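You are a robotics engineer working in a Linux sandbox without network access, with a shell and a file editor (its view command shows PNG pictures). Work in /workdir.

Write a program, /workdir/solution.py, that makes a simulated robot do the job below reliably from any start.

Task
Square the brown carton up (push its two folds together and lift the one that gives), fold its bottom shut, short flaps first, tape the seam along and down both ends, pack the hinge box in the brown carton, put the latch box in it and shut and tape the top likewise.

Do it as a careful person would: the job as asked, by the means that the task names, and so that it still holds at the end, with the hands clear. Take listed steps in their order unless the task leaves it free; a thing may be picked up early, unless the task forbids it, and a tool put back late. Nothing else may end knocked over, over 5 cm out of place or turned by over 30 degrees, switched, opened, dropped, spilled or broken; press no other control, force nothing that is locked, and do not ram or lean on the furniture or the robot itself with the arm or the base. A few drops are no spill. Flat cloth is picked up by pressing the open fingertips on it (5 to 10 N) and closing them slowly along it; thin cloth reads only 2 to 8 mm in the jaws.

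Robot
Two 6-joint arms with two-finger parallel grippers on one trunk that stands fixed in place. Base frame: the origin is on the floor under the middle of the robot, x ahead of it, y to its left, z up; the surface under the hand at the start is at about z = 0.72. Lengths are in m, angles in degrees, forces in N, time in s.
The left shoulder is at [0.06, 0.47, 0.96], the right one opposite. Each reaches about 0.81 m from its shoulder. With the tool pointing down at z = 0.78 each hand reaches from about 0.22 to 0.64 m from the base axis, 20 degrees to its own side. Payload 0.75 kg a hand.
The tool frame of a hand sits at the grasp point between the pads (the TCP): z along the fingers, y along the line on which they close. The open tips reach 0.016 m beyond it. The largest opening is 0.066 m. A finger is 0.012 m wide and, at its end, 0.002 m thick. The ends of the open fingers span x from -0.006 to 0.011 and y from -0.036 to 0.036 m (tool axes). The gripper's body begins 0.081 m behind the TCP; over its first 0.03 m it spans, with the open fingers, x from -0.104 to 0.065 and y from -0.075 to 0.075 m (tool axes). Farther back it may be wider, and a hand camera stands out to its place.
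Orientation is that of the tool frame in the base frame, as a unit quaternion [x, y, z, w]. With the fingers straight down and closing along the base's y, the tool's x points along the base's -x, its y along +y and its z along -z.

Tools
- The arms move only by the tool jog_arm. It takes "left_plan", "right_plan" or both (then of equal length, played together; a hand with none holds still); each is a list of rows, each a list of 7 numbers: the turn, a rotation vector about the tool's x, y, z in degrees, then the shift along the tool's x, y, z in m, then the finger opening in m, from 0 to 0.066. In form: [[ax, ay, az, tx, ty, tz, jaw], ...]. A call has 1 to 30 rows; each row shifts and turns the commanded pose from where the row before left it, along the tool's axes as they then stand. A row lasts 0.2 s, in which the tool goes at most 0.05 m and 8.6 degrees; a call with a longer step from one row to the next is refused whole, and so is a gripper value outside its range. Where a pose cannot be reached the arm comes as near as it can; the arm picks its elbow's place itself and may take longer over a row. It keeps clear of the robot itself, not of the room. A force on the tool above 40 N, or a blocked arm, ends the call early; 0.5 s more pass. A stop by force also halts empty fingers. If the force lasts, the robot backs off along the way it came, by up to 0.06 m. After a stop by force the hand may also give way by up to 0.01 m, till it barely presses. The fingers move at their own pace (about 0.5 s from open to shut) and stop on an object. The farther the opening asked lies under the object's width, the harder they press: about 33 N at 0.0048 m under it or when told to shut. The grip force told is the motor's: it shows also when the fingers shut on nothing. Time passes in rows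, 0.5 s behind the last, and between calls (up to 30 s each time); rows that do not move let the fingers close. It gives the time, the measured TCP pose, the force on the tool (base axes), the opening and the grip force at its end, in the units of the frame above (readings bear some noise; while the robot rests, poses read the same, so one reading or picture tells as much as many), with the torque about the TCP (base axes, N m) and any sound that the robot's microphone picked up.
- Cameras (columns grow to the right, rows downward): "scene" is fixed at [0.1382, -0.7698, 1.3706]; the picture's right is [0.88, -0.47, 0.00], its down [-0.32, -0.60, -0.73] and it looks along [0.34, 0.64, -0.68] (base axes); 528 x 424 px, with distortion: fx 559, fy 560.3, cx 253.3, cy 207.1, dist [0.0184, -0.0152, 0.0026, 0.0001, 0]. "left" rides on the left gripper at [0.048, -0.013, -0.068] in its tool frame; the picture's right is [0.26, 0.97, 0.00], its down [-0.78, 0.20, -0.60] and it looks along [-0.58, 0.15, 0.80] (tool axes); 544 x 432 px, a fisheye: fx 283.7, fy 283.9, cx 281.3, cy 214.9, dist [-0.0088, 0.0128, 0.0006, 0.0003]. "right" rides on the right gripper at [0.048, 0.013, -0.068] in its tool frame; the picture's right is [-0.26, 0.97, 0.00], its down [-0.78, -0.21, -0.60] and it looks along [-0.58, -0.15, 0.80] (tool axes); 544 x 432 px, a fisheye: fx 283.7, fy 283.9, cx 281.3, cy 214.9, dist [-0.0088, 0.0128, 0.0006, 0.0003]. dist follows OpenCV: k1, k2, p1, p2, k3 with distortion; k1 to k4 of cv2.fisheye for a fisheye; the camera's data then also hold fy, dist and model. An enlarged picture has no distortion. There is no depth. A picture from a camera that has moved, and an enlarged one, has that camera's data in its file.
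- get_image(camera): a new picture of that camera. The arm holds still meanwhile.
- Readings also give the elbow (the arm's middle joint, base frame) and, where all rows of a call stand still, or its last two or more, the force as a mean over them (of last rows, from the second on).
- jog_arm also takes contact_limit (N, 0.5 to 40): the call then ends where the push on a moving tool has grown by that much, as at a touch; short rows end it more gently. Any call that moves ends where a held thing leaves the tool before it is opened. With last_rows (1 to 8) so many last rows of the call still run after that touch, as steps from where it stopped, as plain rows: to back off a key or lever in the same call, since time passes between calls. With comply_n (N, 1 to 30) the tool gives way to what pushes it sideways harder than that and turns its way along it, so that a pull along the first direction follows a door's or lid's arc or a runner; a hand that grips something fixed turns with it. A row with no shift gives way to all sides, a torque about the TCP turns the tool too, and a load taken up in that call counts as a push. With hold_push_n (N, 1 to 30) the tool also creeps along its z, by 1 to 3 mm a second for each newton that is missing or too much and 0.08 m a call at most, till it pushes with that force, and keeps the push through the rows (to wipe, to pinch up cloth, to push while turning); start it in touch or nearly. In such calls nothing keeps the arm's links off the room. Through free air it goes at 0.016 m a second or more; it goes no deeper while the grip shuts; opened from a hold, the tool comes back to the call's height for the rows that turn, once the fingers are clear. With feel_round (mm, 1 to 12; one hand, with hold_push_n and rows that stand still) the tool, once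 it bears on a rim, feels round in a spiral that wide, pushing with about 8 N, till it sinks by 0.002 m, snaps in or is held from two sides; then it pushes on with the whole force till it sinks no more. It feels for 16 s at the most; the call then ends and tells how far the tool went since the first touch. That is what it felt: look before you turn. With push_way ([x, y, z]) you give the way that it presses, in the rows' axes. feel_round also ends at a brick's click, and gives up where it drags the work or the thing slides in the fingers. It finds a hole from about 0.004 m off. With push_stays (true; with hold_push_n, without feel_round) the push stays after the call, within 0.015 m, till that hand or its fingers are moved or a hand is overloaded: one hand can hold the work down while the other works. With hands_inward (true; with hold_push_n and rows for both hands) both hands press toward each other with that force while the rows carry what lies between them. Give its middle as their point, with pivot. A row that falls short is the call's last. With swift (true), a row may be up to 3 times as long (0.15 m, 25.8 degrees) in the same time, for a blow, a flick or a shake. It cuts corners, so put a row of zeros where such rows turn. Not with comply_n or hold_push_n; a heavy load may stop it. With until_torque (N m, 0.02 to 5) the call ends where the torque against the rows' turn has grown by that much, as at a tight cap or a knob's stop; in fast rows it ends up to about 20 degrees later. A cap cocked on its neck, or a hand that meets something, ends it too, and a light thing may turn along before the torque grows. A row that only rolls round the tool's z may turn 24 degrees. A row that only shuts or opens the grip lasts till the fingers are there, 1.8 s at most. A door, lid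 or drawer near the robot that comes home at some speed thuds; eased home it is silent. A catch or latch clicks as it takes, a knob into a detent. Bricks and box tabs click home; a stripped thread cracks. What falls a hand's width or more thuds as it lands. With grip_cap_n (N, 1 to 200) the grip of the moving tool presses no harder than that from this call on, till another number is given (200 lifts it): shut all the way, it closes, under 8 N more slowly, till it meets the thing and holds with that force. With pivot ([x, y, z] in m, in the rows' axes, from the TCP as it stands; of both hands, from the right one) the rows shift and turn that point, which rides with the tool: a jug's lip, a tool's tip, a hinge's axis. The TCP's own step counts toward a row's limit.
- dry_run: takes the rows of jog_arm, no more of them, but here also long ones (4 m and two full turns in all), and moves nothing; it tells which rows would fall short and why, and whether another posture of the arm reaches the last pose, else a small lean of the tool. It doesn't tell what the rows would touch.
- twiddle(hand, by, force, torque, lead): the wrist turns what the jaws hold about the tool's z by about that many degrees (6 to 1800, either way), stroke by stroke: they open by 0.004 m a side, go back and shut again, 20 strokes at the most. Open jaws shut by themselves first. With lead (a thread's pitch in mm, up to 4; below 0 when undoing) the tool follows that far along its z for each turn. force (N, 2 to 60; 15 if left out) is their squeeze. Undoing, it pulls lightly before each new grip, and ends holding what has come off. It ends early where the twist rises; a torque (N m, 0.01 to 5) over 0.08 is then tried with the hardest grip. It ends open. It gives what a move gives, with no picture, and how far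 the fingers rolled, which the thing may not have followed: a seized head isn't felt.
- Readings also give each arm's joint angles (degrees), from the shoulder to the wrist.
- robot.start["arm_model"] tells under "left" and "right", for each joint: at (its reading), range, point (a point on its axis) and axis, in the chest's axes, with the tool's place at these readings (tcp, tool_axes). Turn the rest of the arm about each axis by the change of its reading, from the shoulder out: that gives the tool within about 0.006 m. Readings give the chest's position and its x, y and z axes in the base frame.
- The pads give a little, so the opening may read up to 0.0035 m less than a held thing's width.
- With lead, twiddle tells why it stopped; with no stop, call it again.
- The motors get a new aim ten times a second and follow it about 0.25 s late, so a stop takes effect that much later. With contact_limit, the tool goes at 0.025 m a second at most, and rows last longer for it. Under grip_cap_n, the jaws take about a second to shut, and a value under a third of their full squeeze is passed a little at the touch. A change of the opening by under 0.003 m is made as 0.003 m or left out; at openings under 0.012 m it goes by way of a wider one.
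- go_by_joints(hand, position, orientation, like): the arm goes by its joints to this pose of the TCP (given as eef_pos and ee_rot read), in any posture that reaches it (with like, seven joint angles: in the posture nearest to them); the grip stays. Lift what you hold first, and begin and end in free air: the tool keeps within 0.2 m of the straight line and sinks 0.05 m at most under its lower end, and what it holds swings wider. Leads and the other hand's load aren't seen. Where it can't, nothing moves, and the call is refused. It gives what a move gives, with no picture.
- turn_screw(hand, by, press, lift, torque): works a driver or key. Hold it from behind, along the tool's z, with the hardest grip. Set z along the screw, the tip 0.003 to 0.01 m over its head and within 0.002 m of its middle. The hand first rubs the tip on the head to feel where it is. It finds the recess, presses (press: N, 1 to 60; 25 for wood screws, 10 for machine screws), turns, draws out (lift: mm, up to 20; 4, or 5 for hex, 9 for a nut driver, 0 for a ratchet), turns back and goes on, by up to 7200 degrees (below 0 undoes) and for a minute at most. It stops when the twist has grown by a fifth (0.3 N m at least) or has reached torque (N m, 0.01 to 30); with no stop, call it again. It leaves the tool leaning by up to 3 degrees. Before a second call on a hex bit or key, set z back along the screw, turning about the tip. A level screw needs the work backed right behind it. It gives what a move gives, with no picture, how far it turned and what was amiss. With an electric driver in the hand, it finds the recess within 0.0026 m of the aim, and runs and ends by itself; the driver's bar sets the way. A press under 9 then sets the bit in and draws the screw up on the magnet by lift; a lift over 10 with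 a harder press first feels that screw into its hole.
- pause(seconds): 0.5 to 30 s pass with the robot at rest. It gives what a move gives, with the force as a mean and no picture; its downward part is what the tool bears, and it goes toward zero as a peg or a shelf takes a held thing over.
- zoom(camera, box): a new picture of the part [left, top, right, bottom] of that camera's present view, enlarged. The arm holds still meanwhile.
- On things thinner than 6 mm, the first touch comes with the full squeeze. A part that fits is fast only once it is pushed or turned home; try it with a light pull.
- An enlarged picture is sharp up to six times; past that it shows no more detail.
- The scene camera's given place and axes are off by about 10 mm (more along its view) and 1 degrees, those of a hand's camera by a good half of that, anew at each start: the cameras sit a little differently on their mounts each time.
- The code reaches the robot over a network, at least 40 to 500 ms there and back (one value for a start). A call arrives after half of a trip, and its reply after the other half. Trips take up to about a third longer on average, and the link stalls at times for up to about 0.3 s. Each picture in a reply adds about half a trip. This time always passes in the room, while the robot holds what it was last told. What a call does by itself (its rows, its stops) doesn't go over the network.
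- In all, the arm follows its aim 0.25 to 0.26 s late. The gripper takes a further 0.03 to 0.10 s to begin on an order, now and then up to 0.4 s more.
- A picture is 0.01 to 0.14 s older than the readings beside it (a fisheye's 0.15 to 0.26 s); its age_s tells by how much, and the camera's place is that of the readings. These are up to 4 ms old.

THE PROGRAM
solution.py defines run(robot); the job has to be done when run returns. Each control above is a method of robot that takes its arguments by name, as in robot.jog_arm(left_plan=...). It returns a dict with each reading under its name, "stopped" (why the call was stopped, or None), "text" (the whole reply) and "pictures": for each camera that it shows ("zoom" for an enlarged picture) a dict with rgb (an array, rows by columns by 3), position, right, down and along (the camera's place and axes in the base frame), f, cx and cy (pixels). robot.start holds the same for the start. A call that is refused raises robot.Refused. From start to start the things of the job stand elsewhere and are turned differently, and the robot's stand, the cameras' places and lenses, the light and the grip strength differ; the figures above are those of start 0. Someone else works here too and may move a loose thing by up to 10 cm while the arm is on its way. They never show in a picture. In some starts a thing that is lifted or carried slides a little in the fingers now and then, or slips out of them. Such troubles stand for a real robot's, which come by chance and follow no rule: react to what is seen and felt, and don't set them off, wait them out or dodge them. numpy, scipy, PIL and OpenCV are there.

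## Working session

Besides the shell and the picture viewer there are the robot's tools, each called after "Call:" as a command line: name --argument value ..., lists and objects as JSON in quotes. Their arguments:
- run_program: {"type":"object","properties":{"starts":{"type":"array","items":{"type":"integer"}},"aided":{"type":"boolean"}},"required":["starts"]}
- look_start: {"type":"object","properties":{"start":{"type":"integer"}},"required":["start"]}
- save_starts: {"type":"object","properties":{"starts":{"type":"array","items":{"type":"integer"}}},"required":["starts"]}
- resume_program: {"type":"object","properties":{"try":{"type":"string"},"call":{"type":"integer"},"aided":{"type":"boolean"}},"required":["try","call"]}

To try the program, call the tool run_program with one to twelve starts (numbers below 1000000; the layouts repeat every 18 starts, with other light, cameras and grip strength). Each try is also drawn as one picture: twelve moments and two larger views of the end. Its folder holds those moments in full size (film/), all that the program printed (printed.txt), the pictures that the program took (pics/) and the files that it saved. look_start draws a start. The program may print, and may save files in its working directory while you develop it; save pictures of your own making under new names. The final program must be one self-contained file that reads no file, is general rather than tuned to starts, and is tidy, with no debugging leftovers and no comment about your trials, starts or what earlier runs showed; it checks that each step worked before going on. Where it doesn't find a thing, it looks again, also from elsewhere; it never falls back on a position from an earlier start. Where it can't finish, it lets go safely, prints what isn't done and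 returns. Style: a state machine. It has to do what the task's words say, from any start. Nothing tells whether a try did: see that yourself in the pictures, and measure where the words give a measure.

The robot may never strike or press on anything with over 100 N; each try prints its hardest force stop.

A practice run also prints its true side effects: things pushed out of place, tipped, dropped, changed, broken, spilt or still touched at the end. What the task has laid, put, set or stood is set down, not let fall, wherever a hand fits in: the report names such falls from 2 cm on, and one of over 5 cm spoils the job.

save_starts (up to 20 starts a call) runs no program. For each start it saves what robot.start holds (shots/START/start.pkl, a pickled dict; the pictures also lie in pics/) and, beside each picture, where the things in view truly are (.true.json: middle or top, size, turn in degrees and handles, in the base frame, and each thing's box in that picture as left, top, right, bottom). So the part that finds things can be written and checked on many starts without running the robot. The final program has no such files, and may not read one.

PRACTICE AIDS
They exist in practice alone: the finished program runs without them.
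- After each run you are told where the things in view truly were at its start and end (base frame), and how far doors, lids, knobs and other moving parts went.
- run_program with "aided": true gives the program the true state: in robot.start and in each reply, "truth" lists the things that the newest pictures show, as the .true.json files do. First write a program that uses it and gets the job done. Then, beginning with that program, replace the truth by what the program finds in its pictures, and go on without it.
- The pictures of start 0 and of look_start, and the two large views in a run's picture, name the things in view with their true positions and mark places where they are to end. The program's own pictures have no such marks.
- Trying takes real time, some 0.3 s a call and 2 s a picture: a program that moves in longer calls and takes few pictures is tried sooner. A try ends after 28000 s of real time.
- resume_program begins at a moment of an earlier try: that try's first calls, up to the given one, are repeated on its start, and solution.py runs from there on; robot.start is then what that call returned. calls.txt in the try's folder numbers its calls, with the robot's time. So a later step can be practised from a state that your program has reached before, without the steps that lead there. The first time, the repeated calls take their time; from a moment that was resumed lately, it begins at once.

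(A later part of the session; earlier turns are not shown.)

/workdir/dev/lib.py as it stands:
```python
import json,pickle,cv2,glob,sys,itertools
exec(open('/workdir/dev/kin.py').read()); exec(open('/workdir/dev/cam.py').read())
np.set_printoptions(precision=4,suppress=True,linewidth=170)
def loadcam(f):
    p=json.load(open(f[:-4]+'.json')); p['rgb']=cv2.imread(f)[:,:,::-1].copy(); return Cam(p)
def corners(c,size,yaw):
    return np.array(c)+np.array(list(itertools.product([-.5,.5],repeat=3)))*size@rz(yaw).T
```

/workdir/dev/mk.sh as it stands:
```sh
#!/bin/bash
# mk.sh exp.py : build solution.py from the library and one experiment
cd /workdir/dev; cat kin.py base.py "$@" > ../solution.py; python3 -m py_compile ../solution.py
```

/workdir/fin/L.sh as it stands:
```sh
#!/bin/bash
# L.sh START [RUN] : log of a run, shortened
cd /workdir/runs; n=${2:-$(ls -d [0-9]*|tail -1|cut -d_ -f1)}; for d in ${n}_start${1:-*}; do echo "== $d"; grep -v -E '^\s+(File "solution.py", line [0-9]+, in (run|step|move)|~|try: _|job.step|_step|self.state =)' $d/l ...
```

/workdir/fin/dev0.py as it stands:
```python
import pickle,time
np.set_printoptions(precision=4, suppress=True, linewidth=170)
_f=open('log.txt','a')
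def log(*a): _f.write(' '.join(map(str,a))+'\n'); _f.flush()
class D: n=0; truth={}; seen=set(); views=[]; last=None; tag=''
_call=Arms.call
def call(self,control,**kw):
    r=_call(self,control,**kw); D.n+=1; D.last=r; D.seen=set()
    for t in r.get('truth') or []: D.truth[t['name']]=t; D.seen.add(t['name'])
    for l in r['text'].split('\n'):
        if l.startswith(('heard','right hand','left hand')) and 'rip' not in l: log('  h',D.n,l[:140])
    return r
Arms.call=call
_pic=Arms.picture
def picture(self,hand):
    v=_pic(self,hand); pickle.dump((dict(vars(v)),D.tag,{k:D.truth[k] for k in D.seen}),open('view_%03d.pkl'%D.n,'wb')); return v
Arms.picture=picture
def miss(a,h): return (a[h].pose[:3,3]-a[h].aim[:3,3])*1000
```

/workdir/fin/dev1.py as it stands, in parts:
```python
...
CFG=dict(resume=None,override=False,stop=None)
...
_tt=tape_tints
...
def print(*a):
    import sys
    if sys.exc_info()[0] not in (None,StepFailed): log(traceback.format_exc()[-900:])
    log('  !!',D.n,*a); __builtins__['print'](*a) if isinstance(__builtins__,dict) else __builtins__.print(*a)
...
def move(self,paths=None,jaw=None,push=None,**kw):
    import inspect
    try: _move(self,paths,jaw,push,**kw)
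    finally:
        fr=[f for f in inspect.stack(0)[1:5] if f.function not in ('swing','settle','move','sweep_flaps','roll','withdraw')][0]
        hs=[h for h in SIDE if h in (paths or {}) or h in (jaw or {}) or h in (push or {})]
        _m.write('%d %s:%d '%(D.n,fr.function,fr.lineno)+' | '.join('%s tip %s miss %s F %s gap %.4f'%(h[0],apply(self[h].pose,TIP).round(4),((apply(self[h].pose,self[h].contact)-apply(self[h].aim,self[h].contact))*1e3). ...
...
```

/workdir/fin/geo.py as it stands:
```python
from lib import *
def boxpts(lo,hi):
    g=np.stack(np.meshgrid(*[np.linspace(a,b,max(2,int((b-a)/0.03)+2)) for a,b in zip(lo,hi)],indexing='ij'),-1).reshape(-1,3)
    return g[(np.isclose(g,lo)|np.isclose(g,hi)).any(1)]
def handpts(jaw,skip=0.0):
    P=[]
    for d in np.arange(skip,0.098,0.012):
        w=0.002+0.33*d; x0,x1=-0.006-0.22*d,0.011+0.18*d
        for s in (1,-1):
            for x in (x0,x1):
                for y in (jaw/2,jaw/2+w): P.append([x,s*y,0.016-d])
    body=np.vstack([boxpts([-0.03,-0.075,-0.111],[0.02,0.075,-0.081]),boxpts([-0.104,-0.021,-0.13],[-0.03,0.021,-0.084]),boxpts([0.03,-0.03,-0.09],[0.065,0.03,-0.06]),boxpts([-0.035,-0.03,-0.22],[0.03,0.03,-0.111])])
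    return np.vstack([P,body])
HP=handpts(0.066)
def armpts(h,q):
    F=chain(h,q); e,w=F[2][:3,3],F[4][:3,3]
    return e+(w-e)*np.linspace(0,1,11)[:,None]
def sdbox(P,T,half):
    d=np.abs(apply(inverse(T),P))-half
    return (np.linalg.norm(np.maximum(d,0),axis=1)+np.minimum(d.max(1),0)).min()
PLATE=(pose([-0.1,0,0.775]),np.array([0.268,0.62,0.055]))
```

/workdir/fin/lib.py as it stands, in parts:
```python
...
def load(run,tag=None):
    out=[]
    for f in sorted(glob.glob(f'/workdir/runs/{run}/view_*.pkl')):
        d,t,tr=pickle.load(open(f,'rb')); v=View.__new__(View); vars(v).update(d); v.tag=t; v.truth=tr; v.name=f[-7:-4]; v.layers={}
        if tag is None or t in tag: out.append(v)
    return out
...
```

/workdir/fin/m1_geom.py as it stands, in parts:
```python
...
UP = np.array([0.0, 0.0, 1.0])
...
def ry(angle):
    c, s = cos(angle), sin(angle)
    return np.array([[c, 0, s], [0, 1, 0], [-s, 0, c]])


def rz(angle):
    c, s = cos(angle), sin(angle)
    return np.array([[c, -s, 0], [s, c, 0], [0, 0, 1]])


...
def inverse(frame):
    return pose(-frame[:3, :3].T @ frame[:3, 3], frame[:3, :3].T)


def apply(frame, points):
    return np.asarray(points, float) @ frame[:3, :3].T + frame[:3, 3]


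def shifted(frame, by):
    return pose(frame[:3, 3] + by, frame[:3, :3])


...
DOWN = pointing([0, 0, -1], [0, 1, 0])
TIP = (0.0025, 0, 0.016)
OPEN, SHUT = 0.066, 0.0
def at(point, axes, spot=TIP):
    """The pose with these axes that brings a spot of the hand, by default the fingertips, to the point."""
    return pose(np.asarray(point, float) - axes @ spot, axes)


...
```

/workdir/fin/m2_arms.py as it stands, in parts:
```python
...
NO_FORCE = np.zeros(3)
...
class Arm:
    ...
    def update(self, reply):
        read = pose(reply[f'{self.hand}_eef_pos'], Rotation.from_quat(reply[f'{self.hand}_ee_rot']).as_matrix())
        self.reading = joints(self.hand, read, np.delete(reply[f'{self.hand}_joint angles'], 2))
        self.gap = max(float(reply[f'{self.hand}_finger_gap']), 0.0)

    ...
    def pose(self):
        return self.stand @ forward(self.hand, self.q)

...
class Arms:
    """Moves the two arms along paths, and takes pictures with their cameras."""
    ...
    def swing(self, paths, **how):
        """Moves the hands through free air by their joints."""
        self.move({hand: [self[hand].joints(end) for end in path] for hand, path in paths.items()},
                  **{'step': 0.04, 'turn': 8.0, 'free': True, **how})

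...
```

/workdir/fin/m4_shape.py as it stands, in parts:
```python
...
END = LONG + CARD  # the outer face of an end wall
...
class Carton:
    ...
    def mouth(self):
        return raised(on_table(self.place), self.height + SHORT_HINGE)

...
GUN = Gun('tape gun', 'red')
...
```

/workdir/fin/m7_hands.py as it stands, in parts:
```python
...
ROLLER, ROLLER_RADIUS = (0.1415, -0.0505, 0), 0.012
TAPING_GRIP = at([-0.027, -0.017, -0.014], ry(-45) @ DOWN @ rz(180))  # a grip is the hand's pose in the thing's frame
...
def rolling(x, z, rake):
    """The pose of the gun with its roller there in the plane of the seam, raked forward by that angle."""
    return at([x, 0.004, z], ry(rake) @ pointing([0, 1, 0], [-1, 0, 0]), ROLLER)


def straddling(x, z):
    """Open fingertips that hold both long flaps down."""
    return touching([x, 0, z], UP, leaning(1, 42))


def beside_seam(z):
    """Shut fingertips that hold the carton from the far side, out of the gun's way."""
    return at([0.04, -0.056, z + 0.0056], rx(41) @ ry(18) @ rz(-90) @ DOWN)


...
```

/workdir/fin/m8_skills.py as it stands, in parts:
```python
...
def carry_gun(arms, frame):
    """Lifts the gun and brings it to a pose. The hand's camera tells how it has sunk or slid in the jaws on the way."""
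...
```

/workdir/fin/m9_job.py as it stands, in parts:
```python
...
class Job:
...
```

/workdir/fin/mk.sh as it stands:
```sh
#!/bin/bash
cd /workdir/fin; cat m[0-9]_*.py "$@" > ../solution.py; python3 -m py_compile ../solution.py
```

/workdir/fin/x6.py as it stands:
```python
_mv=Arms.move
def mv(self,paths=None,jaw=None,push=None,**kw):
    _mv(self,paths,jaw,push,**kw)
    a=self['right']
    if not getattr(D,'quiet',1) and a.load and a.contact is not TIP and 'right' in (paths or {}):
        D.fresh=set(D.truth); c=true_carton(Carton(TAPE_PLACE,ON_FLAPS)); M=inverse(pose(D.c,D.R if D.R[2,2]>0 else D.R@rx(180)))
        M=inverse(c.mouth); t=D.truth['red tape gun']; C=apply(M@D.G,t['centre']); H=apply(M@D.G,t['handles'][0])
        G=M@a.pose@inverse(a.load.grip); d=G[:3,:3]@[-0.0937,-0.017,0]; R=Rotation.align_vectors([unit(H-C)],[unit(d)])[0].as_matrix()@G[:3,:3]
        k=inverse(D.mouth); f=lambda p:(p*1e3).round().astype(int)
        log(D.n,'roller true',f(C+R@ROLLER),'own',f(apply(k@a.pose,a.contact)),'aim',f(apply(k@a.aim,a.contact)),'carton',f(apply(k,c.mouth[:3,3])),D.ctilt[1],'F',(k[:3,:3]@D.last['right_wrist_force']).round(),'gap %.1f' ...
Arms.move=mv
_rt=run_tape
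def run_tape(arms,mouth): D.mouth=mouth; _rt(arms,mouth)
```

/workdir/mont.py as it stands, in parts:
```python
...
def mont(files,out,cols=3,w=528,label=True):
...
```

View /tmp/a.png

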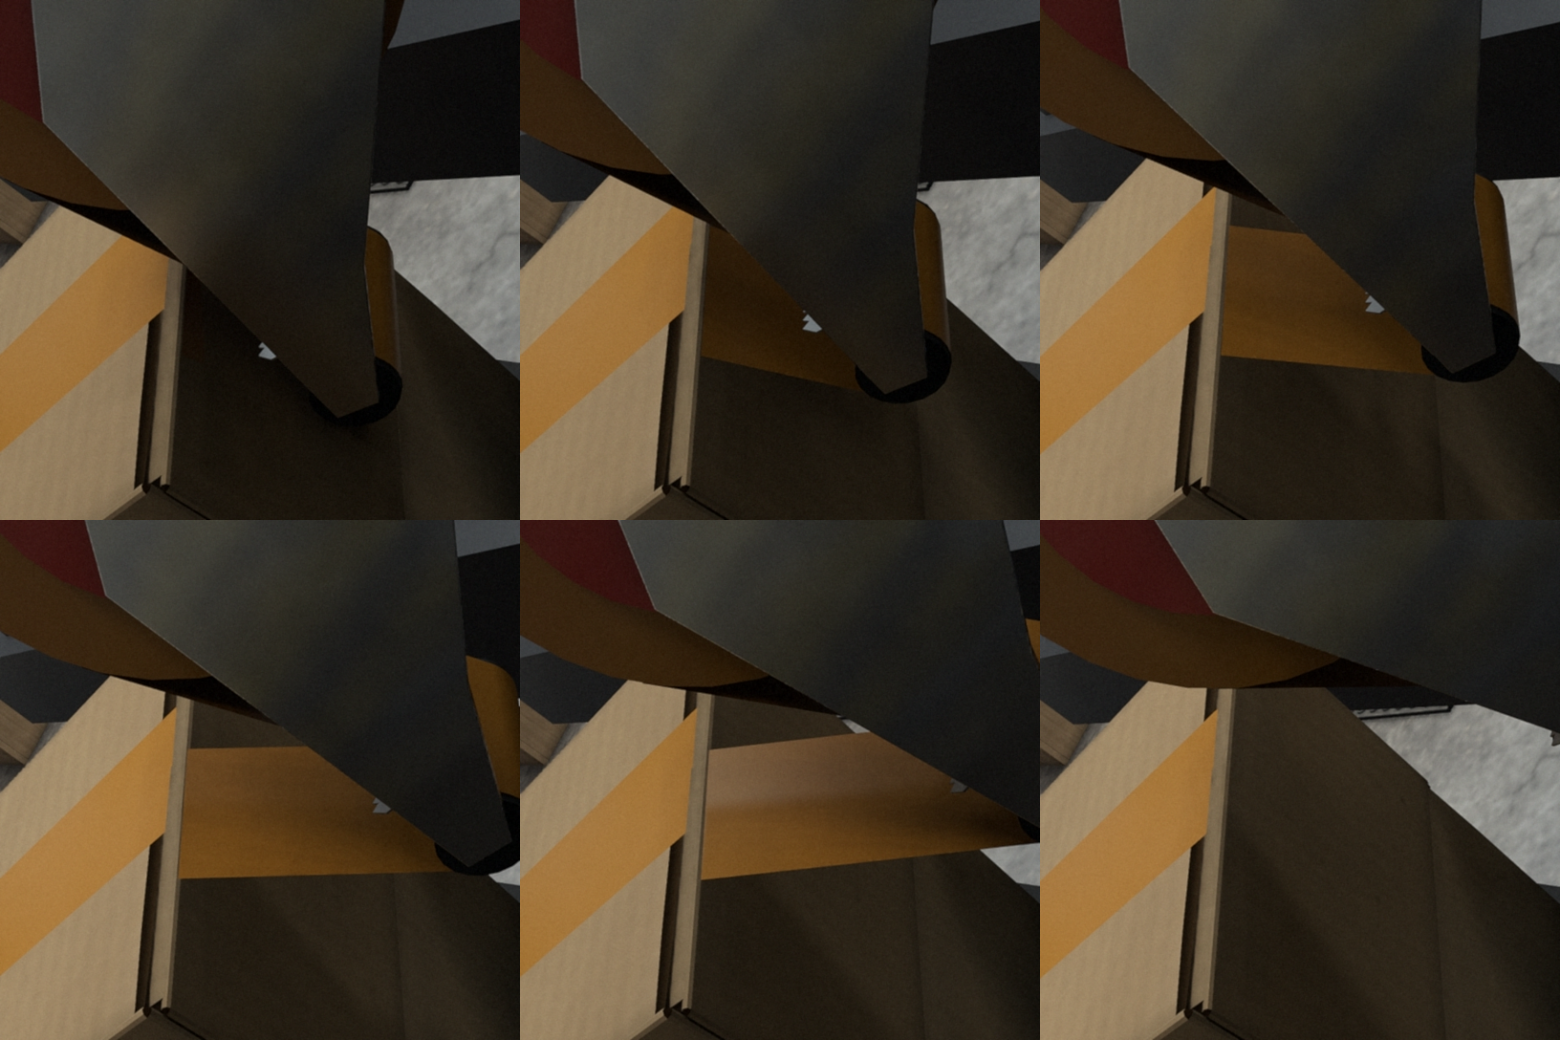

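```bash
cd /workdir/fin; cat > x8.py <<'E'
def run_tape(arms, mouth):
    D.mouth=mouth
    wall, top = END + ROLLER_RADIUS, 0.017; W=wall*1e3
    carry_gun(arms, mouth @ rolling(-wall - 0.06, 0.03, -30))
    grip = arms['right'].load.grip
    def roll(force, *points, step=0.006):
        arms.move({'right': [mouth @ shifted(rolling(*point),[0,D.dy,0]) @ grip for point in points]}, step=step, turn=4, push={'right': mouth[:3, :3] @ force})
    def mm(f,*P,**k): roll((f[0],0,f[1]),*[(p[0]/1e3,p[1]/1e3,p[2]) for p in P],**k)
    D.dy=0
    arms.swing({'left': [mouth @ straddling(0.06, 0.14), mouth @ straddling(0.02, 0.075)]}, jaw={'left': OPEN})
    arms.move({'left': [mouth @ straddling(0.02, 0.007)]}, step=0.01, push={'left': -11 * UP})
    arms['right'].contact = apply(inverse(grip), ROLLER)
    for i,(name,V) in enumerate(eval(CFG['variants']).items()):
        D.quiet=True; D.dy=0.006*name.count('y+')-0.006*name.count('y-')
        roll(NO_FORCE, (-wall - 0.02, -0.035, -38), (-wall - 0.002, -0.035, -38))
        roll((7, 0, 0), (-wall, -0.035, -38))
        roll((7.5, 0, 0), (-wall, -0.008, -38))
        roll(NO_FORCE, (-wall - 0.001, 0.004, -34), (-0.121, 0.016, -28), (-0.112, 0.02, -22), (-0.103, 0.019, -18))
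        roll((0, 0, -6), (-0.102, top, -18))
        roll((1, 0, -6), (-0.055, top, -3))
        if not i:
            arms.move({'left': [mouth @ straddling(0.02, 0.015), mouth @ straddling(0.03, 0.05)]}, step=0.008, push={'left': NO_FORCE})
            arms.swing({'left': [mouth @ beside_seam(0.04)]}, jaw={'left': SHUT})
            arms.move({'left': [mouth @ beside_seam(0.007)]}, step=0.008, push={'left': -9 * UP})
        roll((1, 0, -6), (-0.01, top, 8), (0.03, top, 18), (0.07, top, 27), (0.102, top, 34)); D.quiet=False
        log('V',name); Fs=[]
        for f,*P in V:
            mm(f,*P); Fs.append(int(round((mouth[:3,:3].T@D.last['right_wrist_force'])[0])))
        D.quiet=True; R=P[-1][2]; n=D.n
        mm((0,0),(W+15,-40,R),(W+45,-78,40)); n1=D.n
        mm((0,0),(W+75,-30,25),(W+60,110,0),step=0.012)
        log('R',name,Fs,'STUCK' if D.snap>n1 else 'bare' if D.snap>n else 'snap early?')
        mm((0,0),(0,120,-10),(-W-50,60,-30),step=0.02)
    arms['right'].contact = TIP
    held = arms['left'].aim
    arms.move({'left': [held, held, shifted(held, [0.02, 0.05, 0.08])]}, push={'left': NO_FORCE})
_c9=Arms.call; D.snap=0
def c9(self,control,**kw):
    r=_c9(self,control,**kw)
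    if 'snap' in r['text']: D.snap=D.n
    return r
Arms.call=c9
E
cat > cfg.py <<'E'
CFG.update(resume=('077_start6',194),steps=1,stop='TURN',variants='''{
'base':[((0,0),(113,19,40),(123,14,46),(W+3,2,52),(W+1,-10,52)),((-7,0),(W,-11,52)),((-7.5,0),(W,-35,52))],
'wide ramp':[((0,0),(113,19,40),(126,15,46),(W+7,2,52),(W+4,-10,52)),((-7.5,0),(W,-22,52),(W,-35,52))],
'low touch':[((0,0),(113,19,40),(126,15,46),(W+8,2,52),(W+8,-35,52)),((-7,0),(W,-35,52))],
'hug':[((1,-6),(116,17,42)),((-3,-5),(124,14,48),(W+1,8,52)),((-7,-1),(W,0,52)),((-7,0),(W,-35,52))],
'back up':[((0,0),(113,19,40),(123,14,46),(W+3,2,52),(W+1,-10,52)),((-7,0),(W,-11,52)),((-7,0),(W,8,52)),((-7.5,0),(W,-35,52))],
'hug 66':[((1,-6),(116,17,48)),((-3,-5),(124,14,58),(W+1,8,66)),((-9,-1),(W,0,66)),((-9,0),(W,-35,66))],
'light':[((0,0),(113,19,40),(126,15,46),(W+7,2,52),(W+4,-10,52)),((-2,0),(W+1,-22,52),(W+1,-35,52))],
'y+':[((0,0),(113,19,40),(123,14,46),(W+3,2,52),(W+1,-10,52)),((-7,0),(W,-11,52)),((-7.5,0),(W,-35,52))],
'y-':[((0,0),(113,19,40),(123,14,46),(W+3,2,52),(W+1,-10,52)),((-7,0),(W,-11,52)),((-7.5,0),(W,-35,52))],
}''')
E
./mk.sh dev0.py dev1.py x6.py x8.py
```

```text
(no output)
```

Call:
resume_program --try "077_start6" --call 194 --aided true

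```text
start 6: the program ran to its end; ended at 937 s after 167 calls; force stops 0; side effects: none; picture: runs/084_start6/film.png
truly, at the start (base frame, m): brown carton middle [0.42, -0.185, 0.722], turned -90.0 degrees; hinge box middle [0.41, 0.122, 0.734], turned 110.0 degrees; brown carton inside top [0.38, -0.185, 0.798], turned -90.0 degrees; latch box middle [0.557, 0.009, 0.737], turned 130.0 degrees; brown carton back wall middle [0.42, -0.335, 0.731], turned to 178.0 degrees (shut 90.0, open 0.0); brown carton right wall middle [0.42, -0.37, 0.724], turned to 2.0 degrees (shut 90.0, open 0.0); brown carton back bottom flap middle [0.336, -0.335, 0.731], turned to 0.0 degrees (shut 90.0, open 0.0); brown carton back top flap middle [0.504, -0.335, 0.731], turned to 0.0 degrees (shut 90.0, open 0.0); brown carton right bottom flap middle [0.34, -0.37, 0.724], turned to -0.0 degrees (shut 90.0, open 0.0); brown carton right top flap middle [0.5, -0.37, 0.724], turned to -0.0 degrees (shut 90.0, open 0.0); brown carton left wall middle [0.42, -0.15, 0.728], turned to 2.0 degrees (shut 90.0, open 0.0); brown carton front bottom flap middle [0.336, -0.185, 0.722], turned to 0.0 degrees (shut 90.0, open 0.0); brown carton front top flap middle [0.504, -0.185, 0.722], turned to 0.0 degrees (shut 90.0, open 0.0); brown carton left bottom flap middle [0.34, -0.15, 0.728], turned to 0.0 degrees (shut 90.0, open 0.0); brown carton left top flap middle [0.5, -0.15, 0.728], turned to 0.0 degrees (shut 90.0, open 0.0); red tape gun middle [0.454, -0.606, 0.749], turned 10.0 degrees
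truly, at the end (base frame, m): brown carton middle [0.19, -0.073, 0.837], turned -92.0 degrees; hinge box middle [0.541, 0.301, 0.734], turned 136.0 degrees; brown carton inside top [0.265, -0.075, 0.879], turned -92.0 degrees; latch box middle [0.304, 0.331, 0.737], turned 0.0 degrees; brown carton back bottom flap middle [0.304, -0.078, 0.886], turned to 89.8 degrees (shut 90.0, open 0.0); brown carton left bottom flap middle [0.267, -0.002, 0.881], turned to 89.7 degrees (shut 90.0, open 0.0); brown carton back wall middle [0.343, -0.079, 0.842], turned to 90.7 degrees (shut 90.0, open 0.0); brown carton left wall middle [0.27, 0.036, 0.839], turned to 89.3 degrees (shut 90.0, open 0.0); brown carton front bottom flap middle [0.227, -0.074, 0.884], turned to 89.2 degrees (shut 90.0, open 0.0); brown carton right bottom flap middle [0.264, -0.15, 0.881], turned to 89.7 degrees (shut 90.0, open 0.0); brown carton back top flap middle [0.345, -0.079, 0.758], turned to 1.5 degrees (shut 90.0, open 0.0); brown carton left top flap middle [0.272, 0.035, 0.759], turned to 1.4 degrees (shut 90.0, open 0.0); brown carton right wall middle [0.264, -0.188, 0.839], turned to 89.3 degrees (shut 90.0, open 0.0); brown carton front top flap middle [0.193, -0.073, 0.753], turned to 1.1 degrees (shut 90.0, open 0.0); brown carton right top flap middle [0.266, -0.188, 0.759], turned to 0.1 degrees (shut 90.0, open 0.0); red tape gun middle [0.483, -0.571, 0.749], turned 0.0 degrees
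truly, parts that move: brown carton back wall turns from 90 (shut) to 0 (open) degrees: 178 at the start, 90.1 to 178 on the way, 90.7 at the end; brown carton right wall turns from 90 (shut) to 0 (open) degrees: 2 at the start, 2 to 89.9 on the way, 89.3 at the end; brown carton back bottom flap turns from 90 (shut) to 0 (open) degrees: 0 at the start, 0 to 90.3 on the way, 89.8 at the end; brown carton back top flap turns from 90 (shut) to 0 (open) degrees: 0 at the start, -1.8 to 11.2 on the way, 1.5 at the end; brown carton right bottom flap turns from 90 (shut) to 0 (open) degrees: -0 at the start, -0 to 90.2 on the way, 89.7 at the end; brown carton right top flap turns from 90 (shut) to 0 (open) degrees: -0 at the start, -0.2 to 0.1 on the way, 0.1 at the end; brown carton left wall turns from 90 (shut) to 0 (open) degrees: 2 at the start, 2 to 89.9 on the way, 89.3 at the end; brown carton front bottom flap turns from 90 (shut) to 0 (open) degrees: 0 at the start, 0 to 90.3 on the way, 89.2 at the end
```

```bash
cd /workdir/fin; ./L.sh | grep -E '^R|roller|tints|!!|^\[' | sed 's/\[ *-\?0\. *-\?0\. *-1\.\]//; s/roller true//; s/True//'
```

```text
[194] TAPE/bottom t=
236  [124 -2 -11] own [125 4 -12] aim [127 4 -10] carton [-1 4 0]  F [ 7. -5. 1.] gap 21.7 
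237  [124 -2 -16] own [121 4 -13] aim [126 4 -11] carton [-1 4 0]  F [13. -9. -2.] gap 22.0 
238  [127 -2 -44] own [118 4 -35] aim [126 4 -35] carton [-1 4 0]  F [ 5. -2. 0.] gap 22.3 
R base [7, 13, 5] bare
250  [128 0 -13] own [129 5 -11] aim [130 4 -10] carton [-1 4 0]  F [ 16. -12. -3.] gap 21.7 
251  [125 -1 -47] own [116 6 -37] aim [126 4 -35] carton [-1 4 0]  F [ 4. 0. -1.] gap 22.6 
R wide ramp [16, 4] bare
263  [141 73 -28] own [133 3 -36] aim [134 4 -35] carton [-2 5 0]  F [ 2. -1. 1.] gap 22.0 
264  [129 75 -30] own [116 6 -38] aim [126 4 -35] carton [-2 5 0]  F [ 22. -14. -4.] gap 22.0 
R low touch [2, 22] snap early?
276  [125 88 11] own [119 11 2] aim [116 4 17] carton [0 6 0]  F [-14. 12. -8.] gap 22.0 
277  [129 85 3] own [121 8 -3] aim [127 4 8] carton [0 6 0]  F [-17. 13. -7.] gap 22.0 
278  [126 86 3] own [118 7 -5] aim [126 4 0] carton [0 6 0]  F [11. -6. -0.] gap 22.0 
279  [129 88 -21] own [117 3 -28] aim [126 4 -35] carton [0 6 0]  F [11. -7. 6.] gap 22.0 
R hug [-14, -17, 11, 11] snap early?
291  [126 86 -5] own [126 5 -9] aim [127 4 -10] carton [1 8 0]  F [ 2. -0. -2.] gap 21.7 
292  [127 89 -14] own [119 6 -13] aim [126 4 -11] carton [1 8 0]  F [ 3. -0. -6.] gap 22.3 
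293  [127 86 2] own [116 7 7] aim [126 4 8] carton [1 8 0]  F [ 0. 1. -11.] gap 22.6 
294  [129 87 -21] own [114 1 -22] aim [126 4 -35] carton [-1 6 0]  F [ 8. -4. 7.] gap 22.3 
R back up [2, 3, 0, 8] snap early?
306  [100 105 -6] own [119 11 3] aim [116 4 17] carton [12 13 0]  F [-17. 12. -7.] gap 21.7 
307  [102 107 -13] own [124 8 -2] aim [127 4 8] carton [12 13 0]  F [-22. 13. -4.] gap 21.7 
308  [ 96 111 -16] own [116 9 -6] aim [126 4 0] carton [12 13 0]  F [ 17. -10. -4.] gap 22.0 
309  [ 96 117 -40] own [113 7 -31] aim [126 4 -35] carton [12 13 0]  F [-2. 4. -1.] gap 22.0 
R hug 66 [-17, -22, 17, -2] snap early?
321  [-32 98 -18] own [129 6 -8] aim [130 4 -10] carton [75 17 0] [-0. -0.32 -0.95] F [ 16. -11. -2.] gap 18.6 
322  [-45 107 -38] own [123 7 -33] aim [127 4 -35] carton [75 17 0] [-0. -0.33 -0.95] F [ 5. -0. 1.] gap 18.6 
R light [16, 5] snap early?
334  [-50 101 -23] own [126 15 -7] aim [127 10 -10] carton [75 16 0] [-0. -0.34 -0.94] F [ 7. -4. 2.] gap 17.4 
335  [-58 103 -23] own [118 14 -10] aim [126 10 -11] carton [75 16 0] [-0. -0.34 -0.94] F [11. -6. -3.] gap 17.7 
336  [-70 113 -35] own [113 14 -29] aim [126 10 -35] carton [75 16 0] [-0. -0.34 -0.94] F [2. 1. 0.] gap 17.7 
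R y+ [7, 11, 2] snap early?
348  [-51 100 -22] own [127 3 -8] aim [127 -2 -10] carton [75 15 0] [-0. -0.34 -0.94] F [12. -6. -1.] gap 16.5 
349  [-60 102 -20] own [118 1 -8] aim [126 -2 -11] carton [75 15 0] [-0. -0.34 -0.94] F [ 17. -11. -3.] gap 16.8 
350  [-68 112 -34] own [113 2 -28] aim [126 -2 -35] carton [75 15 0] [-0. -0.34 -0.94] F [2. 1. 2.] gap 16.5 
R y- [12, 17, 2] snap early?
[361] TAPE/bottom t=936.4
```

```bash
cd /workdir/fin; ./L.sh | awk '$1>=238 && $1<=266 || $2>=238 && $2<=266' | grep -v roller; awk '$1>=252 && $1<=263' ../runs/084_start6/moves.txt | cut -c1-110; python3 -c "
from lib import *
ims=[cv2.imread(f) for f in sorted(glob.glob('/workdir/runs/084_start6/film/*'))]; print(len(ims),sorted(glob.glob('/workdir/runs/084_start6/film/*'))[-3:]); mont(ims[-2:],'/tmp/a.png',2,700)"; cat sim.py | head -70
```

```text
 h 239 heard: snap
 h 252 heard: snap
260 held red tape gun [ 26 -24 28] tilt 84 gap 0.0258
 h 261 heard: snap
261 held red tape gun [ 44 -18 15] tilt 65 gap 0.0220
266 held red tape gun [ 42 -17 25] tilt 78 gap 0.0220
252 mv:1968 r tip [0.1952 0.0621 0.949 ] miss [ 1.3 -4.2 -4.1] F [-3. 23. -5.] gap 0.0226
253 mv:1968 r tip [ 0.2611 -0.0102  1.1542] miss [-1.  -3.4 -6. ] F [  0.   2. -11.] gap 0.0220
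254 mv:1968 r tip [ 0.5562 -0.3362  1.0707] miss [-2. -1. -0.] F [-17.   1. -11.] gap 0.0217
255 mv:1968 r tip [ 0.5372 -0.3148  0.9565] miss [ 0.3 -3.  -2.6] F [16. -3. -6.] gap 0.0217
256 mv:1968 r tip [ 0.5345 -0.3124  0.9557] miss [-1.4 -1.4 -2.5] F [19. -5. -4.] gap 0.0220
257 mv:1968 r tip [ 0.5337 -0.31    0.9813] miss [-3.2  1.5 -2.7] F [  3.  -2. -12.] gap 0.0223
258 mv:1968 r tip [ 0.4928 -0.2672  1.0518] miss [ 5.7 -7.7  0.1] F [17. -1.  2.] gap 0.0220
259 mv:1968 r tip [ 0.4932 -0.2676  1.0513] miss [ 7.8 -9.9  0.7] F [15. -1.  8.] gap 0.0220
260 mv:1968 r tip [ 0.4411 -0.2071  1.0677] miss [ 21.  -22.   -0.2] F [16.  0.  8.] gap 0.0258
262 mv:1968 r tip [0.2511 0.0009 1.0464] miss [ -1.8  -3.3 -10. ] F [ -0. -16.  -5.] gap 0.0220
263 mv:1968 r tip [0.2004 0.0579 0.9758] miss [ 1.1 -0.3 -1.1] F [-1.  3.  1.] gap 0.0220
12 ['/workdir/runs/084_start6/film/09_823s.png', '/workdir/runs/084_start6/film/10_918s.png', '/workdir/runs/084_start6/film/11_937s.png']
# kinematic check of the skills: reach, limits, clearance
import pickle,sys,glob,inspect
src=''.join(open(m).read() for m in sorted(glob.glob('/workdir/fin/m[0-9]_*.py'))); exec(compile(src,'sol','exec'))
exec(open('/workdir/fin/geo.py').read().replace('from lib import *',''))
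np.set_printoptions(precision=3,suppress=True,linewidth=170)
class Fake:
    class Refused(Exception): pass
    start=pickle.load(open('/workdir/shots/0/start.pkl','rb'))
REC=[]
def call(self,control,**kw): return {'stopped':None}
Arms.call=call; Arms.picture=lambda s,h: None
_row=Arm.row
def row(self,q,push):
    r=_row(self,q,push); self.reading=q.copy()
    fr=[f for f in inspect.stack(0)[1:7] if f.function not in ('swing','settle','move','sweep_flaps','roll','withdraw','<listcomp>')][0]
    REC.append((fr.function+':%d'%fr.lineno,self.hand,q.copy(),self.jaw,any(f.function=='swing' for f in inspect.stack(0)[1:5]))); return r
Arm.row=row
check_flat=lambda *a: None; locate_again=lambda t,v,r: t; locate_held=lambda t,v,g: g
_take=take
def take(a,t,g): a[t.hand].gap=t.width; return _take(a,t,g)
def report(name,obst=(),swings=()):
    o=name
    for h in SIDE:
        R=[r for r in REC if r[1]==h]
        if not R: continue
        d=[np.linalg.norm(stretch(h,forward(h,r[2]))) for r in R]; m=[np.minimum(r[2]-LIMITS[:,0],LIMITS[:,1]-r[2]).min() for r in R]; q5=[r[2][4] for r in R]
        P=[apply(forward(h,r[2]),handpts(r[3])) for r in R]
        c=[min(sdbox(p,*b) for b in (PLATE,*obst)) for p in P]
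        sw=[(min(sdbox(p,*b) for b in swings),r[0]) for p,r in zip(P,R) if r[4] and swings] or [(9,'')]
        o+='\n    %s reach %.3f %s | limit %.0f %s | q5 %.0f | clear %.3f %s | swing %.3f %s'%(h[0],max(d),R[np.argmax(d)][0],min(m),R[np.argmin(m)][0],min(q5),min(c),R[np.argmin(c)][0],*min(sw))
    print(o); REC.clear()
LEAF=(pose([0.72,-0.2,0.72],ry(20)),np.array([0.13,0.35,0.28]))
OB=[LEAF,(GUN.frame(GUN_PLACE),np.array([0.154,0.063,0.029]))]
BX=[(raised(on_table((0.3,0.33,0)),0.017),np.array([0.058,0.025,0.017])),(raised(on_table((0.54,0.3,0)),0.017),np.array([0.06,0.06,0.017]))]
def trial(name,c,f,ob=OB+BX,after=None):
    job=Job(Fake()); a=job.arms; job.carton=c; job.expect(); globals()['locate_carton']=lambda v,e:e[0]
    for arm in a.arm.values(): arm.reading=REST.copy(); arm.take_stock()
    try:
        job.look(); REC.clear(); f(a,c); report(name,ob,c.shape(c.values)); job.carton=after or c; job.expect(); job.look(); report('  look',ob,job.carton.shape(job.carton.values))
    except StepFailed as e: print(name,'FAILED',e,REC[-1][:3] if REC else ''); REC.clear()
if __name__=='__main__':
    d=np.array(eval(sys.argv[1])); F,T=tuple(FOLD_PLACE+d),tuple(TAPE_PLACE+d*0.6)
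    L=Carton(tuple(np.array((0.41,0.045,90))+d),ON_SIDE)
    F0=Carton(tuple(np.array(FLAT_PLACE)+d),ON_SIDE,FLAT); trial('square',F0,lambda a,c: (h:=Squaring(a,c,0.0125),h.bend(h.pry())),after=L)
    trial('join',F0.sheared(40),lambda a,c: (h:=Squaring(a,c,0.0125),h.bend(h.join(40))),after=L)
    trial('stand',L,lambda a,c: turn_over(a,c.place,FOLD_PLACE,(-90,0),(-0.017,0),(-ON_FLAPS,ON_FLAPS)),after=Carton(FOLD_PLACE,ON_FLAPS))
    for H,sp in ((ON_FLAPS,50),(ON_BOTTOM,72)):
        C=Carton(F,H,longs=(24-sp,24-sp)); S=replace(C,shorts=(86,86)); K=replace(S,longs=(53,53))
        trial('spread',Carton(F,H),lambda a,c: spread_longs(a,c.mouth,sp),after=C)
        trial('shorts',C,lambda a,c: fold_shorts(a,c.mouth),after=S)
        trial('longs',S,lambda a,c: fold_longs(a,c.mouth,c.longs),after=K)
        trial('shove',K,lambda a,c: shove(a,c.mouth,TAPE_PLACE),after=replace(K,place=T))
        trial('tape',replace(K,place=T),lambda a,c: (a.swing({'right':[REST]}),take(a,replace(GUN,place=GUN_PLACE),TAPING_GRIP),run_tape(a,c.mouth),put_back(a,'right'),a.swing({'right':[REST]})),ob=[LEAF]+BX)
    trial('flip',Carton(F,ON_FLAPS,shorts=(90,90),longs=(90,90)),lambda a,c: turn_over(a,c.place,FOLD_PLACE,(0,-180),(0,-0.0145),(-ON_FLAPS,ON_BOTTOM+CARD/2)),after=Carton(FOLD_PLACE,ON_BOTTOM))
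    for p in ((0.3,0.33,0),(0.54,0.3,0),(0.54,0.3,45),(0.54,0.3,90),(0.54,0.3,135)):
        trial('pack %s'%(p,),C,lambda a,c: (a.swing({h:[REST] for h in SIDE}),pack_box(a,replace(HINGE_BOX,place=p),raised(on_table(c.place),CARD),0)),ob=OB)
```

View /tmp/a.png

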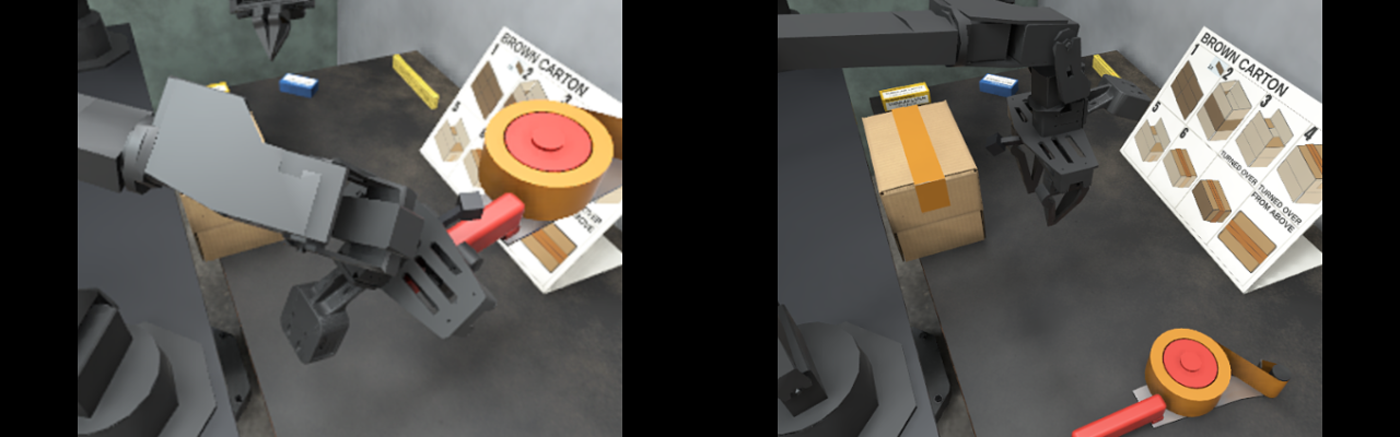

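```bash
cd /workdir/fin; cat > x8.py <<'E'
_tg=Job.take_gun
def take_gun(self,gun,grip):
    if grip is TAPING_GRIP:
        x,z,e=CFG['variants'][0].get('grip',(-27,-14,45)); grip=at([x/1e3,-0.017,z/1e3], ry(e-90) @ DOWN @ rz(180))
    _tg(self,gun,grip)
Job.take_gun=take_gun
def tape_tints(*a): log('    tints',np.round(_tt(*a),2)); return [0]
def run_tape(arms, mouth):
    D.mouth=mouth; V=CFG['variants'].pop(0); log('V',V,'grasp',D.last['right_grasp_force'],'gap',arms['right'].gap); R=V.get('rake',52)
    wall, top = END + ROLLER_RADIUS, 0.017; W=wall*1e3; first=V.get('full')
    carry_gun(arms, mouth @ (rolling(-wall - 0.06, 0.03, -30) if first else rolling(-0.02,0.12,0)))
    grip = arms['right'].load.grip; a=arms['right']
    def roll(force, *points, step=0.006):
        arms.move({'right': [mouth @ rolling(*point) @ grip for point in points]}, step=step, turn=4, push={'right': mouth[:3, :3] @ force})
    def tq(k):
        z=a.pose[:3,2]; G=a.pose@inverse(grip); p=a.pose[:3,3]; t=z@D.last['right_ft_torque']
        g=z@np.cross(apply(G,GUN.middle)-p,-4.5*UP); lev=z@np.cross(apply(G,ROLLER)-p,mouth[:3,0])
        log('T',k,'tz %.2f grav %.2f lev %.3f -> F %.1f'%(t,g,lev,(t-g)/lev),'gap %.1f'%(a.gap*1e3),'own',(apply(inverse(mouth)@a.pose,a.contact)*1e3).round())
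    def mm(f,*P,**k): roll((f[0],0,f[1]),*[(p[0]/1e3,p[1]/1e3,p[2]) for p in P],**k)
    a.contact = apply(inverse(grip), ROLLER); D.quiet=True
    if first:
        arms.swing({'left': [mouth @ straddling(0.06, 0.14), mouth @ straddling(0.02, 0.075)]}, jaw={'left': OPEN})
        arms.move({'left': [mouth @ straddling(0.02, 0.007)]}, step=0.01, push={'left': -11 * UP})
        mm((0,0),(-W-20,-35,-38),(-W-5,-35,-38)); tq('r air')
        mm((7,0),(-W,-35,-38)); tq('r push')
        mm((7.5,0),(-W,-8,-38)); tq('r rolled')
        mm((0,0),(-W-3,6,-30),(-121,21,-22),(-110,24,-14),(-100,21,-8))
        mm((0,-6),(-98,17,-8)); mm((1,-6),(-55,17,3))
        arms.move({'left': [mouth @ straddling(0.02, 0.015), mouth @ straddling(0.03, 0.05)]}, step=0.008, push={'left': NO_FORCE})
    arms.swing({'left': [mouth @ beside_seam(0.04)]}, jaw={'left': SHUT})
    arms.move({'left': [mouth @ beside_seam(0.007)]}, step=0.008, push={'left': -9 * UP})
    if first: mm((1,-6),(-10,17,10),(30,17,18))
    else: mm((0,0),(50,25,22),step=0.012); mm((0,-6),(52,17,22))
    mm((1,-6),(70,17,27),(102,17,34))
    mm((0,0),(113,19,40),(125,15,(40+R)/2),(W+6,2,R),(W+6,-12,R)); tq('l air')
    if V.get('tap'):
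        mm((0,0),(W+V['tap'],-35,R)); mm((-7,0),(W,-35,R),step=0.03); tq('tap')
    else:
        for adv in V.get('adv',[0]): mm((-7,0),(W-adv,-13,R)); tq('l push %s'%adv)
        mm((-7.5,0),(W-adv,-35,R)); tq('l rolled')
    n=D.n; mm((0,0),(W+15,-40,R),(W+45,-78,40)); n1=D.n
    mm((0,0),(W+75,-30,25),(W+60,110,0),step=0.012)
    log('R','STUCK' if D.snap>n1 else 'bare' if D.snap>n else 'snap early?')
    a.contact = TIP
    held = arms['left'].aim
    arms.move({'left': [held, held, shifted(held, [0.02, 0.05, 0.08])]}, push={'left': NO_FORCE})
_c9=Arms.call; D.snap=0
def c9(self,control,**kw):
    r=_c9(self,control,**kw)
    if 'snap' in r['text']: D.snap=D.n
    return r
Arms.call=c9
MOST_VISITS=20
E
cat > cfg.py <<'E'
CFG.update(resume=('077_start6',194),steps=5,stop='TURN',variants=[dict(full=1,adv=[0,5,10]),dict(grip=(-27,-19.5,45),adv=[0,5,10]),dict(grip=(-28.2,-8.2,45),adv=[0,5]),dict(tap=15),dict(rake=76,adv=[0,4])])
E
./mk.sh dev0.py dev1.py x6.py x8.py
```

```text
(no output)
```

Call:
resume_program --try "077_start6" --call 194 --aided true

```text
start 6: the program ran to its end; ended at 911 s after 209 calls; force stops 0; side effects: none; picture: runs/085_start6/film.png
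truly, at the start (base frame, m): brown carton middle [0.42, -0.185, 0.722], turned -90.0 degrees; hinge box middle [0.41, 0.122, 0.734], turned 110.0 degrees; brown carton inside top [0.38, -0.185, 0.798], turned -90.0 degrees; latch box middle [0.557, 0.009, 0.737], turned 130.0 degrees; brown carton back wall middle [0.42, -0.335, 0.731], turned to 178.0 degrees (shut 90.0, open 0.0); brown carton right wall middle [0.42, -0.37, 0.724], turned to 2.0 degrees (shut 90.0, open 0.0); brown carton back bottom flap middle [0.336, -0.335, 0.731], turned to 0.0 degrees (shut 90.0, open 0.0); brown carton back top flap middle [0.504, -0.335, 0.731], turned to 0.0 degrees (shut 90.0, open 0.0); brown carton right bottom flap middle [0.34, -0.37, 0.724], turned to -0.0 degrees (shut 90.0, open 0.0); brown carton right top flap middle [0.5, -0.37, 0.724], turned to -0.0 degrees (shut 90.0, open 0.0); brown carton left wall middle [0.42, -0.15, 0.728], turned to 2.0 degrees (shut 90.0, open 0.0); brown carton front bottom flap middle [0.336, -0.185, 0.722], turned to 0.0 degrees (shut 90.0, open 0.0); brown carton front top flap middle [0.504, -0.185, 0.722], turned to 0.0 degrees (shut 90.0, open 0.0); brown carton left bottom flap middle [0.34, -0.15, 0.728], turned to 0.0 degrees (shut 90.0, open 0.0); brown carton left top flap middle [0.5, -0.15, 0.728], turned to 0.0 degrees (shut 90.0, open 0.0); red tape gun middle [0.454, -0.606, 0.749], turned 10.0 degrees
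truly, at the end (base frame, m): brown carton middle [0.307, -0.172, 0.841], turned -46.0 degrees; hinge box middle [0.541, 0.301, 0.734], turned 136.0 degrees; brown carton inside top [0.362, -0.119, 0.881], turned -46.0 degrees; latch box middle [0.304, 0.331, 0.737], turned 0.0 degrees; brown carton right bottom flap middle [0.413, -0.172, 0.883], turned to 90.0 degrees (shut 90.0, open 0.0); brown carton right wall middle [0.44, -0.2, 0.841], turned to 89.7 degrees (shut 90.0, open 0.0); brown carton front bottom flap middle [0.334, -0.145, 0.887], turned to 90.0 degrees (shut 90.0, open 0.0); red tape gun middle [0.454, -0.552, 0.749], turned 6.0 degrees; brown carton right top flap middle [0.44, -0.2, 0.762], turned to -0.0 degrees (shut 90.0, open 0.0); brown carton back bottom flap middle [0.391, -0.092, 0.887], turned to 90.3 degrees (shut 90.0, open 0.0); brown carton front top flap middle [0.307, -0.171, 0.758], turned to 1.5 degrees (shut 90.0, open 0.0); brown carton left bottom flap middle [0.312, -0.066, 0.883], turned to 90.0 degrees (shut 90.0, open 0.0); brown carton back wall middle [0.418, -0.066, 0.841], turned to 90.3 degrees (shut 90.0, open 0.0); brown carton left wall middle [0.285, -0.038, 0.841], turned to 89.7 degrees (shut 90.0, open 0.0); brown carton left top flap middle [0.285, -0.038, 0.762], turned to 0.0 degrees (shut 90.0, open 0.0)
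truly, parts that move: brown carton back wall turns from 90 (shut) to 0 (open) degrees: 178 at the start, 90.1 to 178 on the way, 90.3 at the end; brown carton right wall turns from 90 (shut) to 0 (open) degrees: 2 at the start, 2 to 89.9 on the way, 89.7 at the end; brown carton back bottom flap turns from 90 (shut) to 0 (open) degrees: 0 at the start, 0 to 90.3 on the way, 90.3 at the end; brown carton back top flap turns from 90 (shut) to 0 (open) degrees: 0 at the start, -1.3 to 0.6 on the way, -0.4 at the end; brown carton right bottom flap turns from 90 (shut) to 0 (open) degrees: -0 at the start, -0 to 90.1 on the way, 90 at the end; brown carton right top flap turns from 90 (shut) to 0 (open) degrees: -0 at the start, -0 to -0 on the way, -0 at the end; brown carton left wall turns from 90 (shut) to 0 (open) degrees: 2 at the start, 2 to 89.9 on the way, 89.7 at the end; brown carton front bottom flap turns from 90 (shut) to 0 (open) degrees: 0 at the start, 0 to 90.3 on the way, 90 at the end
While taping the seam: a pose lies out of reach of the right hand.
```

```bash
cd /workdir/fin; ./L.sh | grep -E '^[RVT]|tints|!!|in hand'
```

```text
V {'full': 1, 'adv': [0, 5, 10]} grasp 22.2 gap 0.022
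217 in hand: centre [ 30.2 -17. 27.5] turn -0.4 true centre [ 31.4 -16. 24.8]
221 in hand: centre [ 27.7 -17. 28.6] turn -9.1 true centre [ 26.7 -16.5 28.4]
T r air tz -0.09 grav -0.08 lev 0.077 -> F -0.1 gap 22.0 own [-131. 4. -36.]
T r push tz -0.42 grav -0.08 lev 0.076 -> F -4.5 gap 22.0 own [-123. 5. -36.]
T r rolled tz -0.38 grav -0.08 lev 0.075 -> F -4.0 gap 22.3 own [-120. 5. -10.]
T l air tz 0.11 grav 0.17 lev 0.085 -> F -0.8 gap 22.0 own [130. 5. -15.]
T l push 0 tz 0.38 grav 0.17 lev 0.083 -> F 2.5 gap 22.3 own [119. 5. -16.]
T l push 5 tz 0.37 grav 0.17 lev 0.083 -> F 2.4 gap 23.2 own [113. 5. -17.]
T l push 10 tz 0.56 grav 0.17 lev 0.084 -> F 4.6 gap 23.2 own [112. 5. -16.]
T l rolled tz 0.58 grav 0.17 lev 0.084 -> F 4.8 gap 23.2 own [112. 3. -36.]
R STUCK
 tints [0.38 0.47 0.56]
V {'grip': (-27, -19.5, 45), 'adv': [0, 5, 10]} grasp 22.1 gap 0.022
265 in hand: centre [ 33.8 -17. 22.1] turn -0.6 true centre [ 35.5 -15.8 21.3]
270 in hand: centre [ 32.7 -17. 23.7] turn -5.8 true centre [ 32.4 -16.7 23.8]
T l air tz 0.16 grav 0.20 lev 0.093 -> F -0.4 gap 22.0 own [129. 3. -13.]
T l push 0 tz 0.43 grav 0.20 lev 0.091 -> F 2.5 gap 22.6 own [118. 3. -13.]
T l push 5 tz 0.40 grav 0.20 lev 0.091 -> F 2.2 gap 23.5 own [112. 3. -14.]
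T l push 10 tz 0.55 grav 0.20 lev 0.092 -> F 3.8 gap 23.5 own [111. 3. -14.]
T l rolled tz 0.62 grav 0.20 lev 0.092 -> F 4.5 gap 23.5 own [110. 2. -34.]
R STUCK
 tints [0.39 0.52 0.57]
V {'grip': (-28.2, -8.2, 45), 'adv': [0, 5]} grasp 21.9 gap 0.0217
305 in hand: centre [ 28.2 -17. 31.1] turn -0.1 true centre [ 29.9 -16.8 30.1]
310 in hand: centre [ 23.8 -17. 33.5] turn -12.2 true centre [ 23.5 -16.6 33.9]
T l air tz 0.13 grav 0.15 lev 0.076 -> F -0.3 gap 21.7 own [131. 2. -14.]
T l push 0 tz 0.28 grav 0.15 lev 0.075 -> F 1.7 gap 22.0 own [121. 3. -16.]
T l push 5 tz 0.35 grav 0.15 lev 0.075 -> F 2.6 gap 22.6 own [116. 2. -16.]
T l rolled tz 0.39 grav 0.15 lev 0.075 -> F 3.2 gap 22.9 own [113. 1. -34.]
R bare
 tints [0.38 0.51 0.57]
V {'tap': 15} grasp 21.7 gap 0.022
343 in hand: centre [ 29.5 -17. 24.5] turn -0.3 true centre [ 31.4 -16.9 25. ]
348 in hand: centre [ 26.9 -17. 27.7] turn -9.8 true centre [ 26.9 -16.4 28.9]
T l air tz 0.08 grav 0.17 lev 0.083 -> F -1.1 gap 21.7 own [129. 2. -13.]
T tap tz 0.32 grav 0.17 lev 0.081 -> F 1.8 gap 22.3 own [118. 3. -39.]
R bare
 tints [0.41 0.5 0.55]
V {'rake': 76, 'adv': [0, 4]} grasp 21.7 gap 0.022
381 in hand: centre [ 29.3 -17. 25.4] turn -0.5 true centre [ 31.3 -16.2 24.3]
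386 in hand: centre [ 27.1 -17. 26.9] turn -9.2 true centre [ 26.2 -17.4 27.8]
 !! 391 While taping the seam: a pose lies out of reach of the right hand.
```

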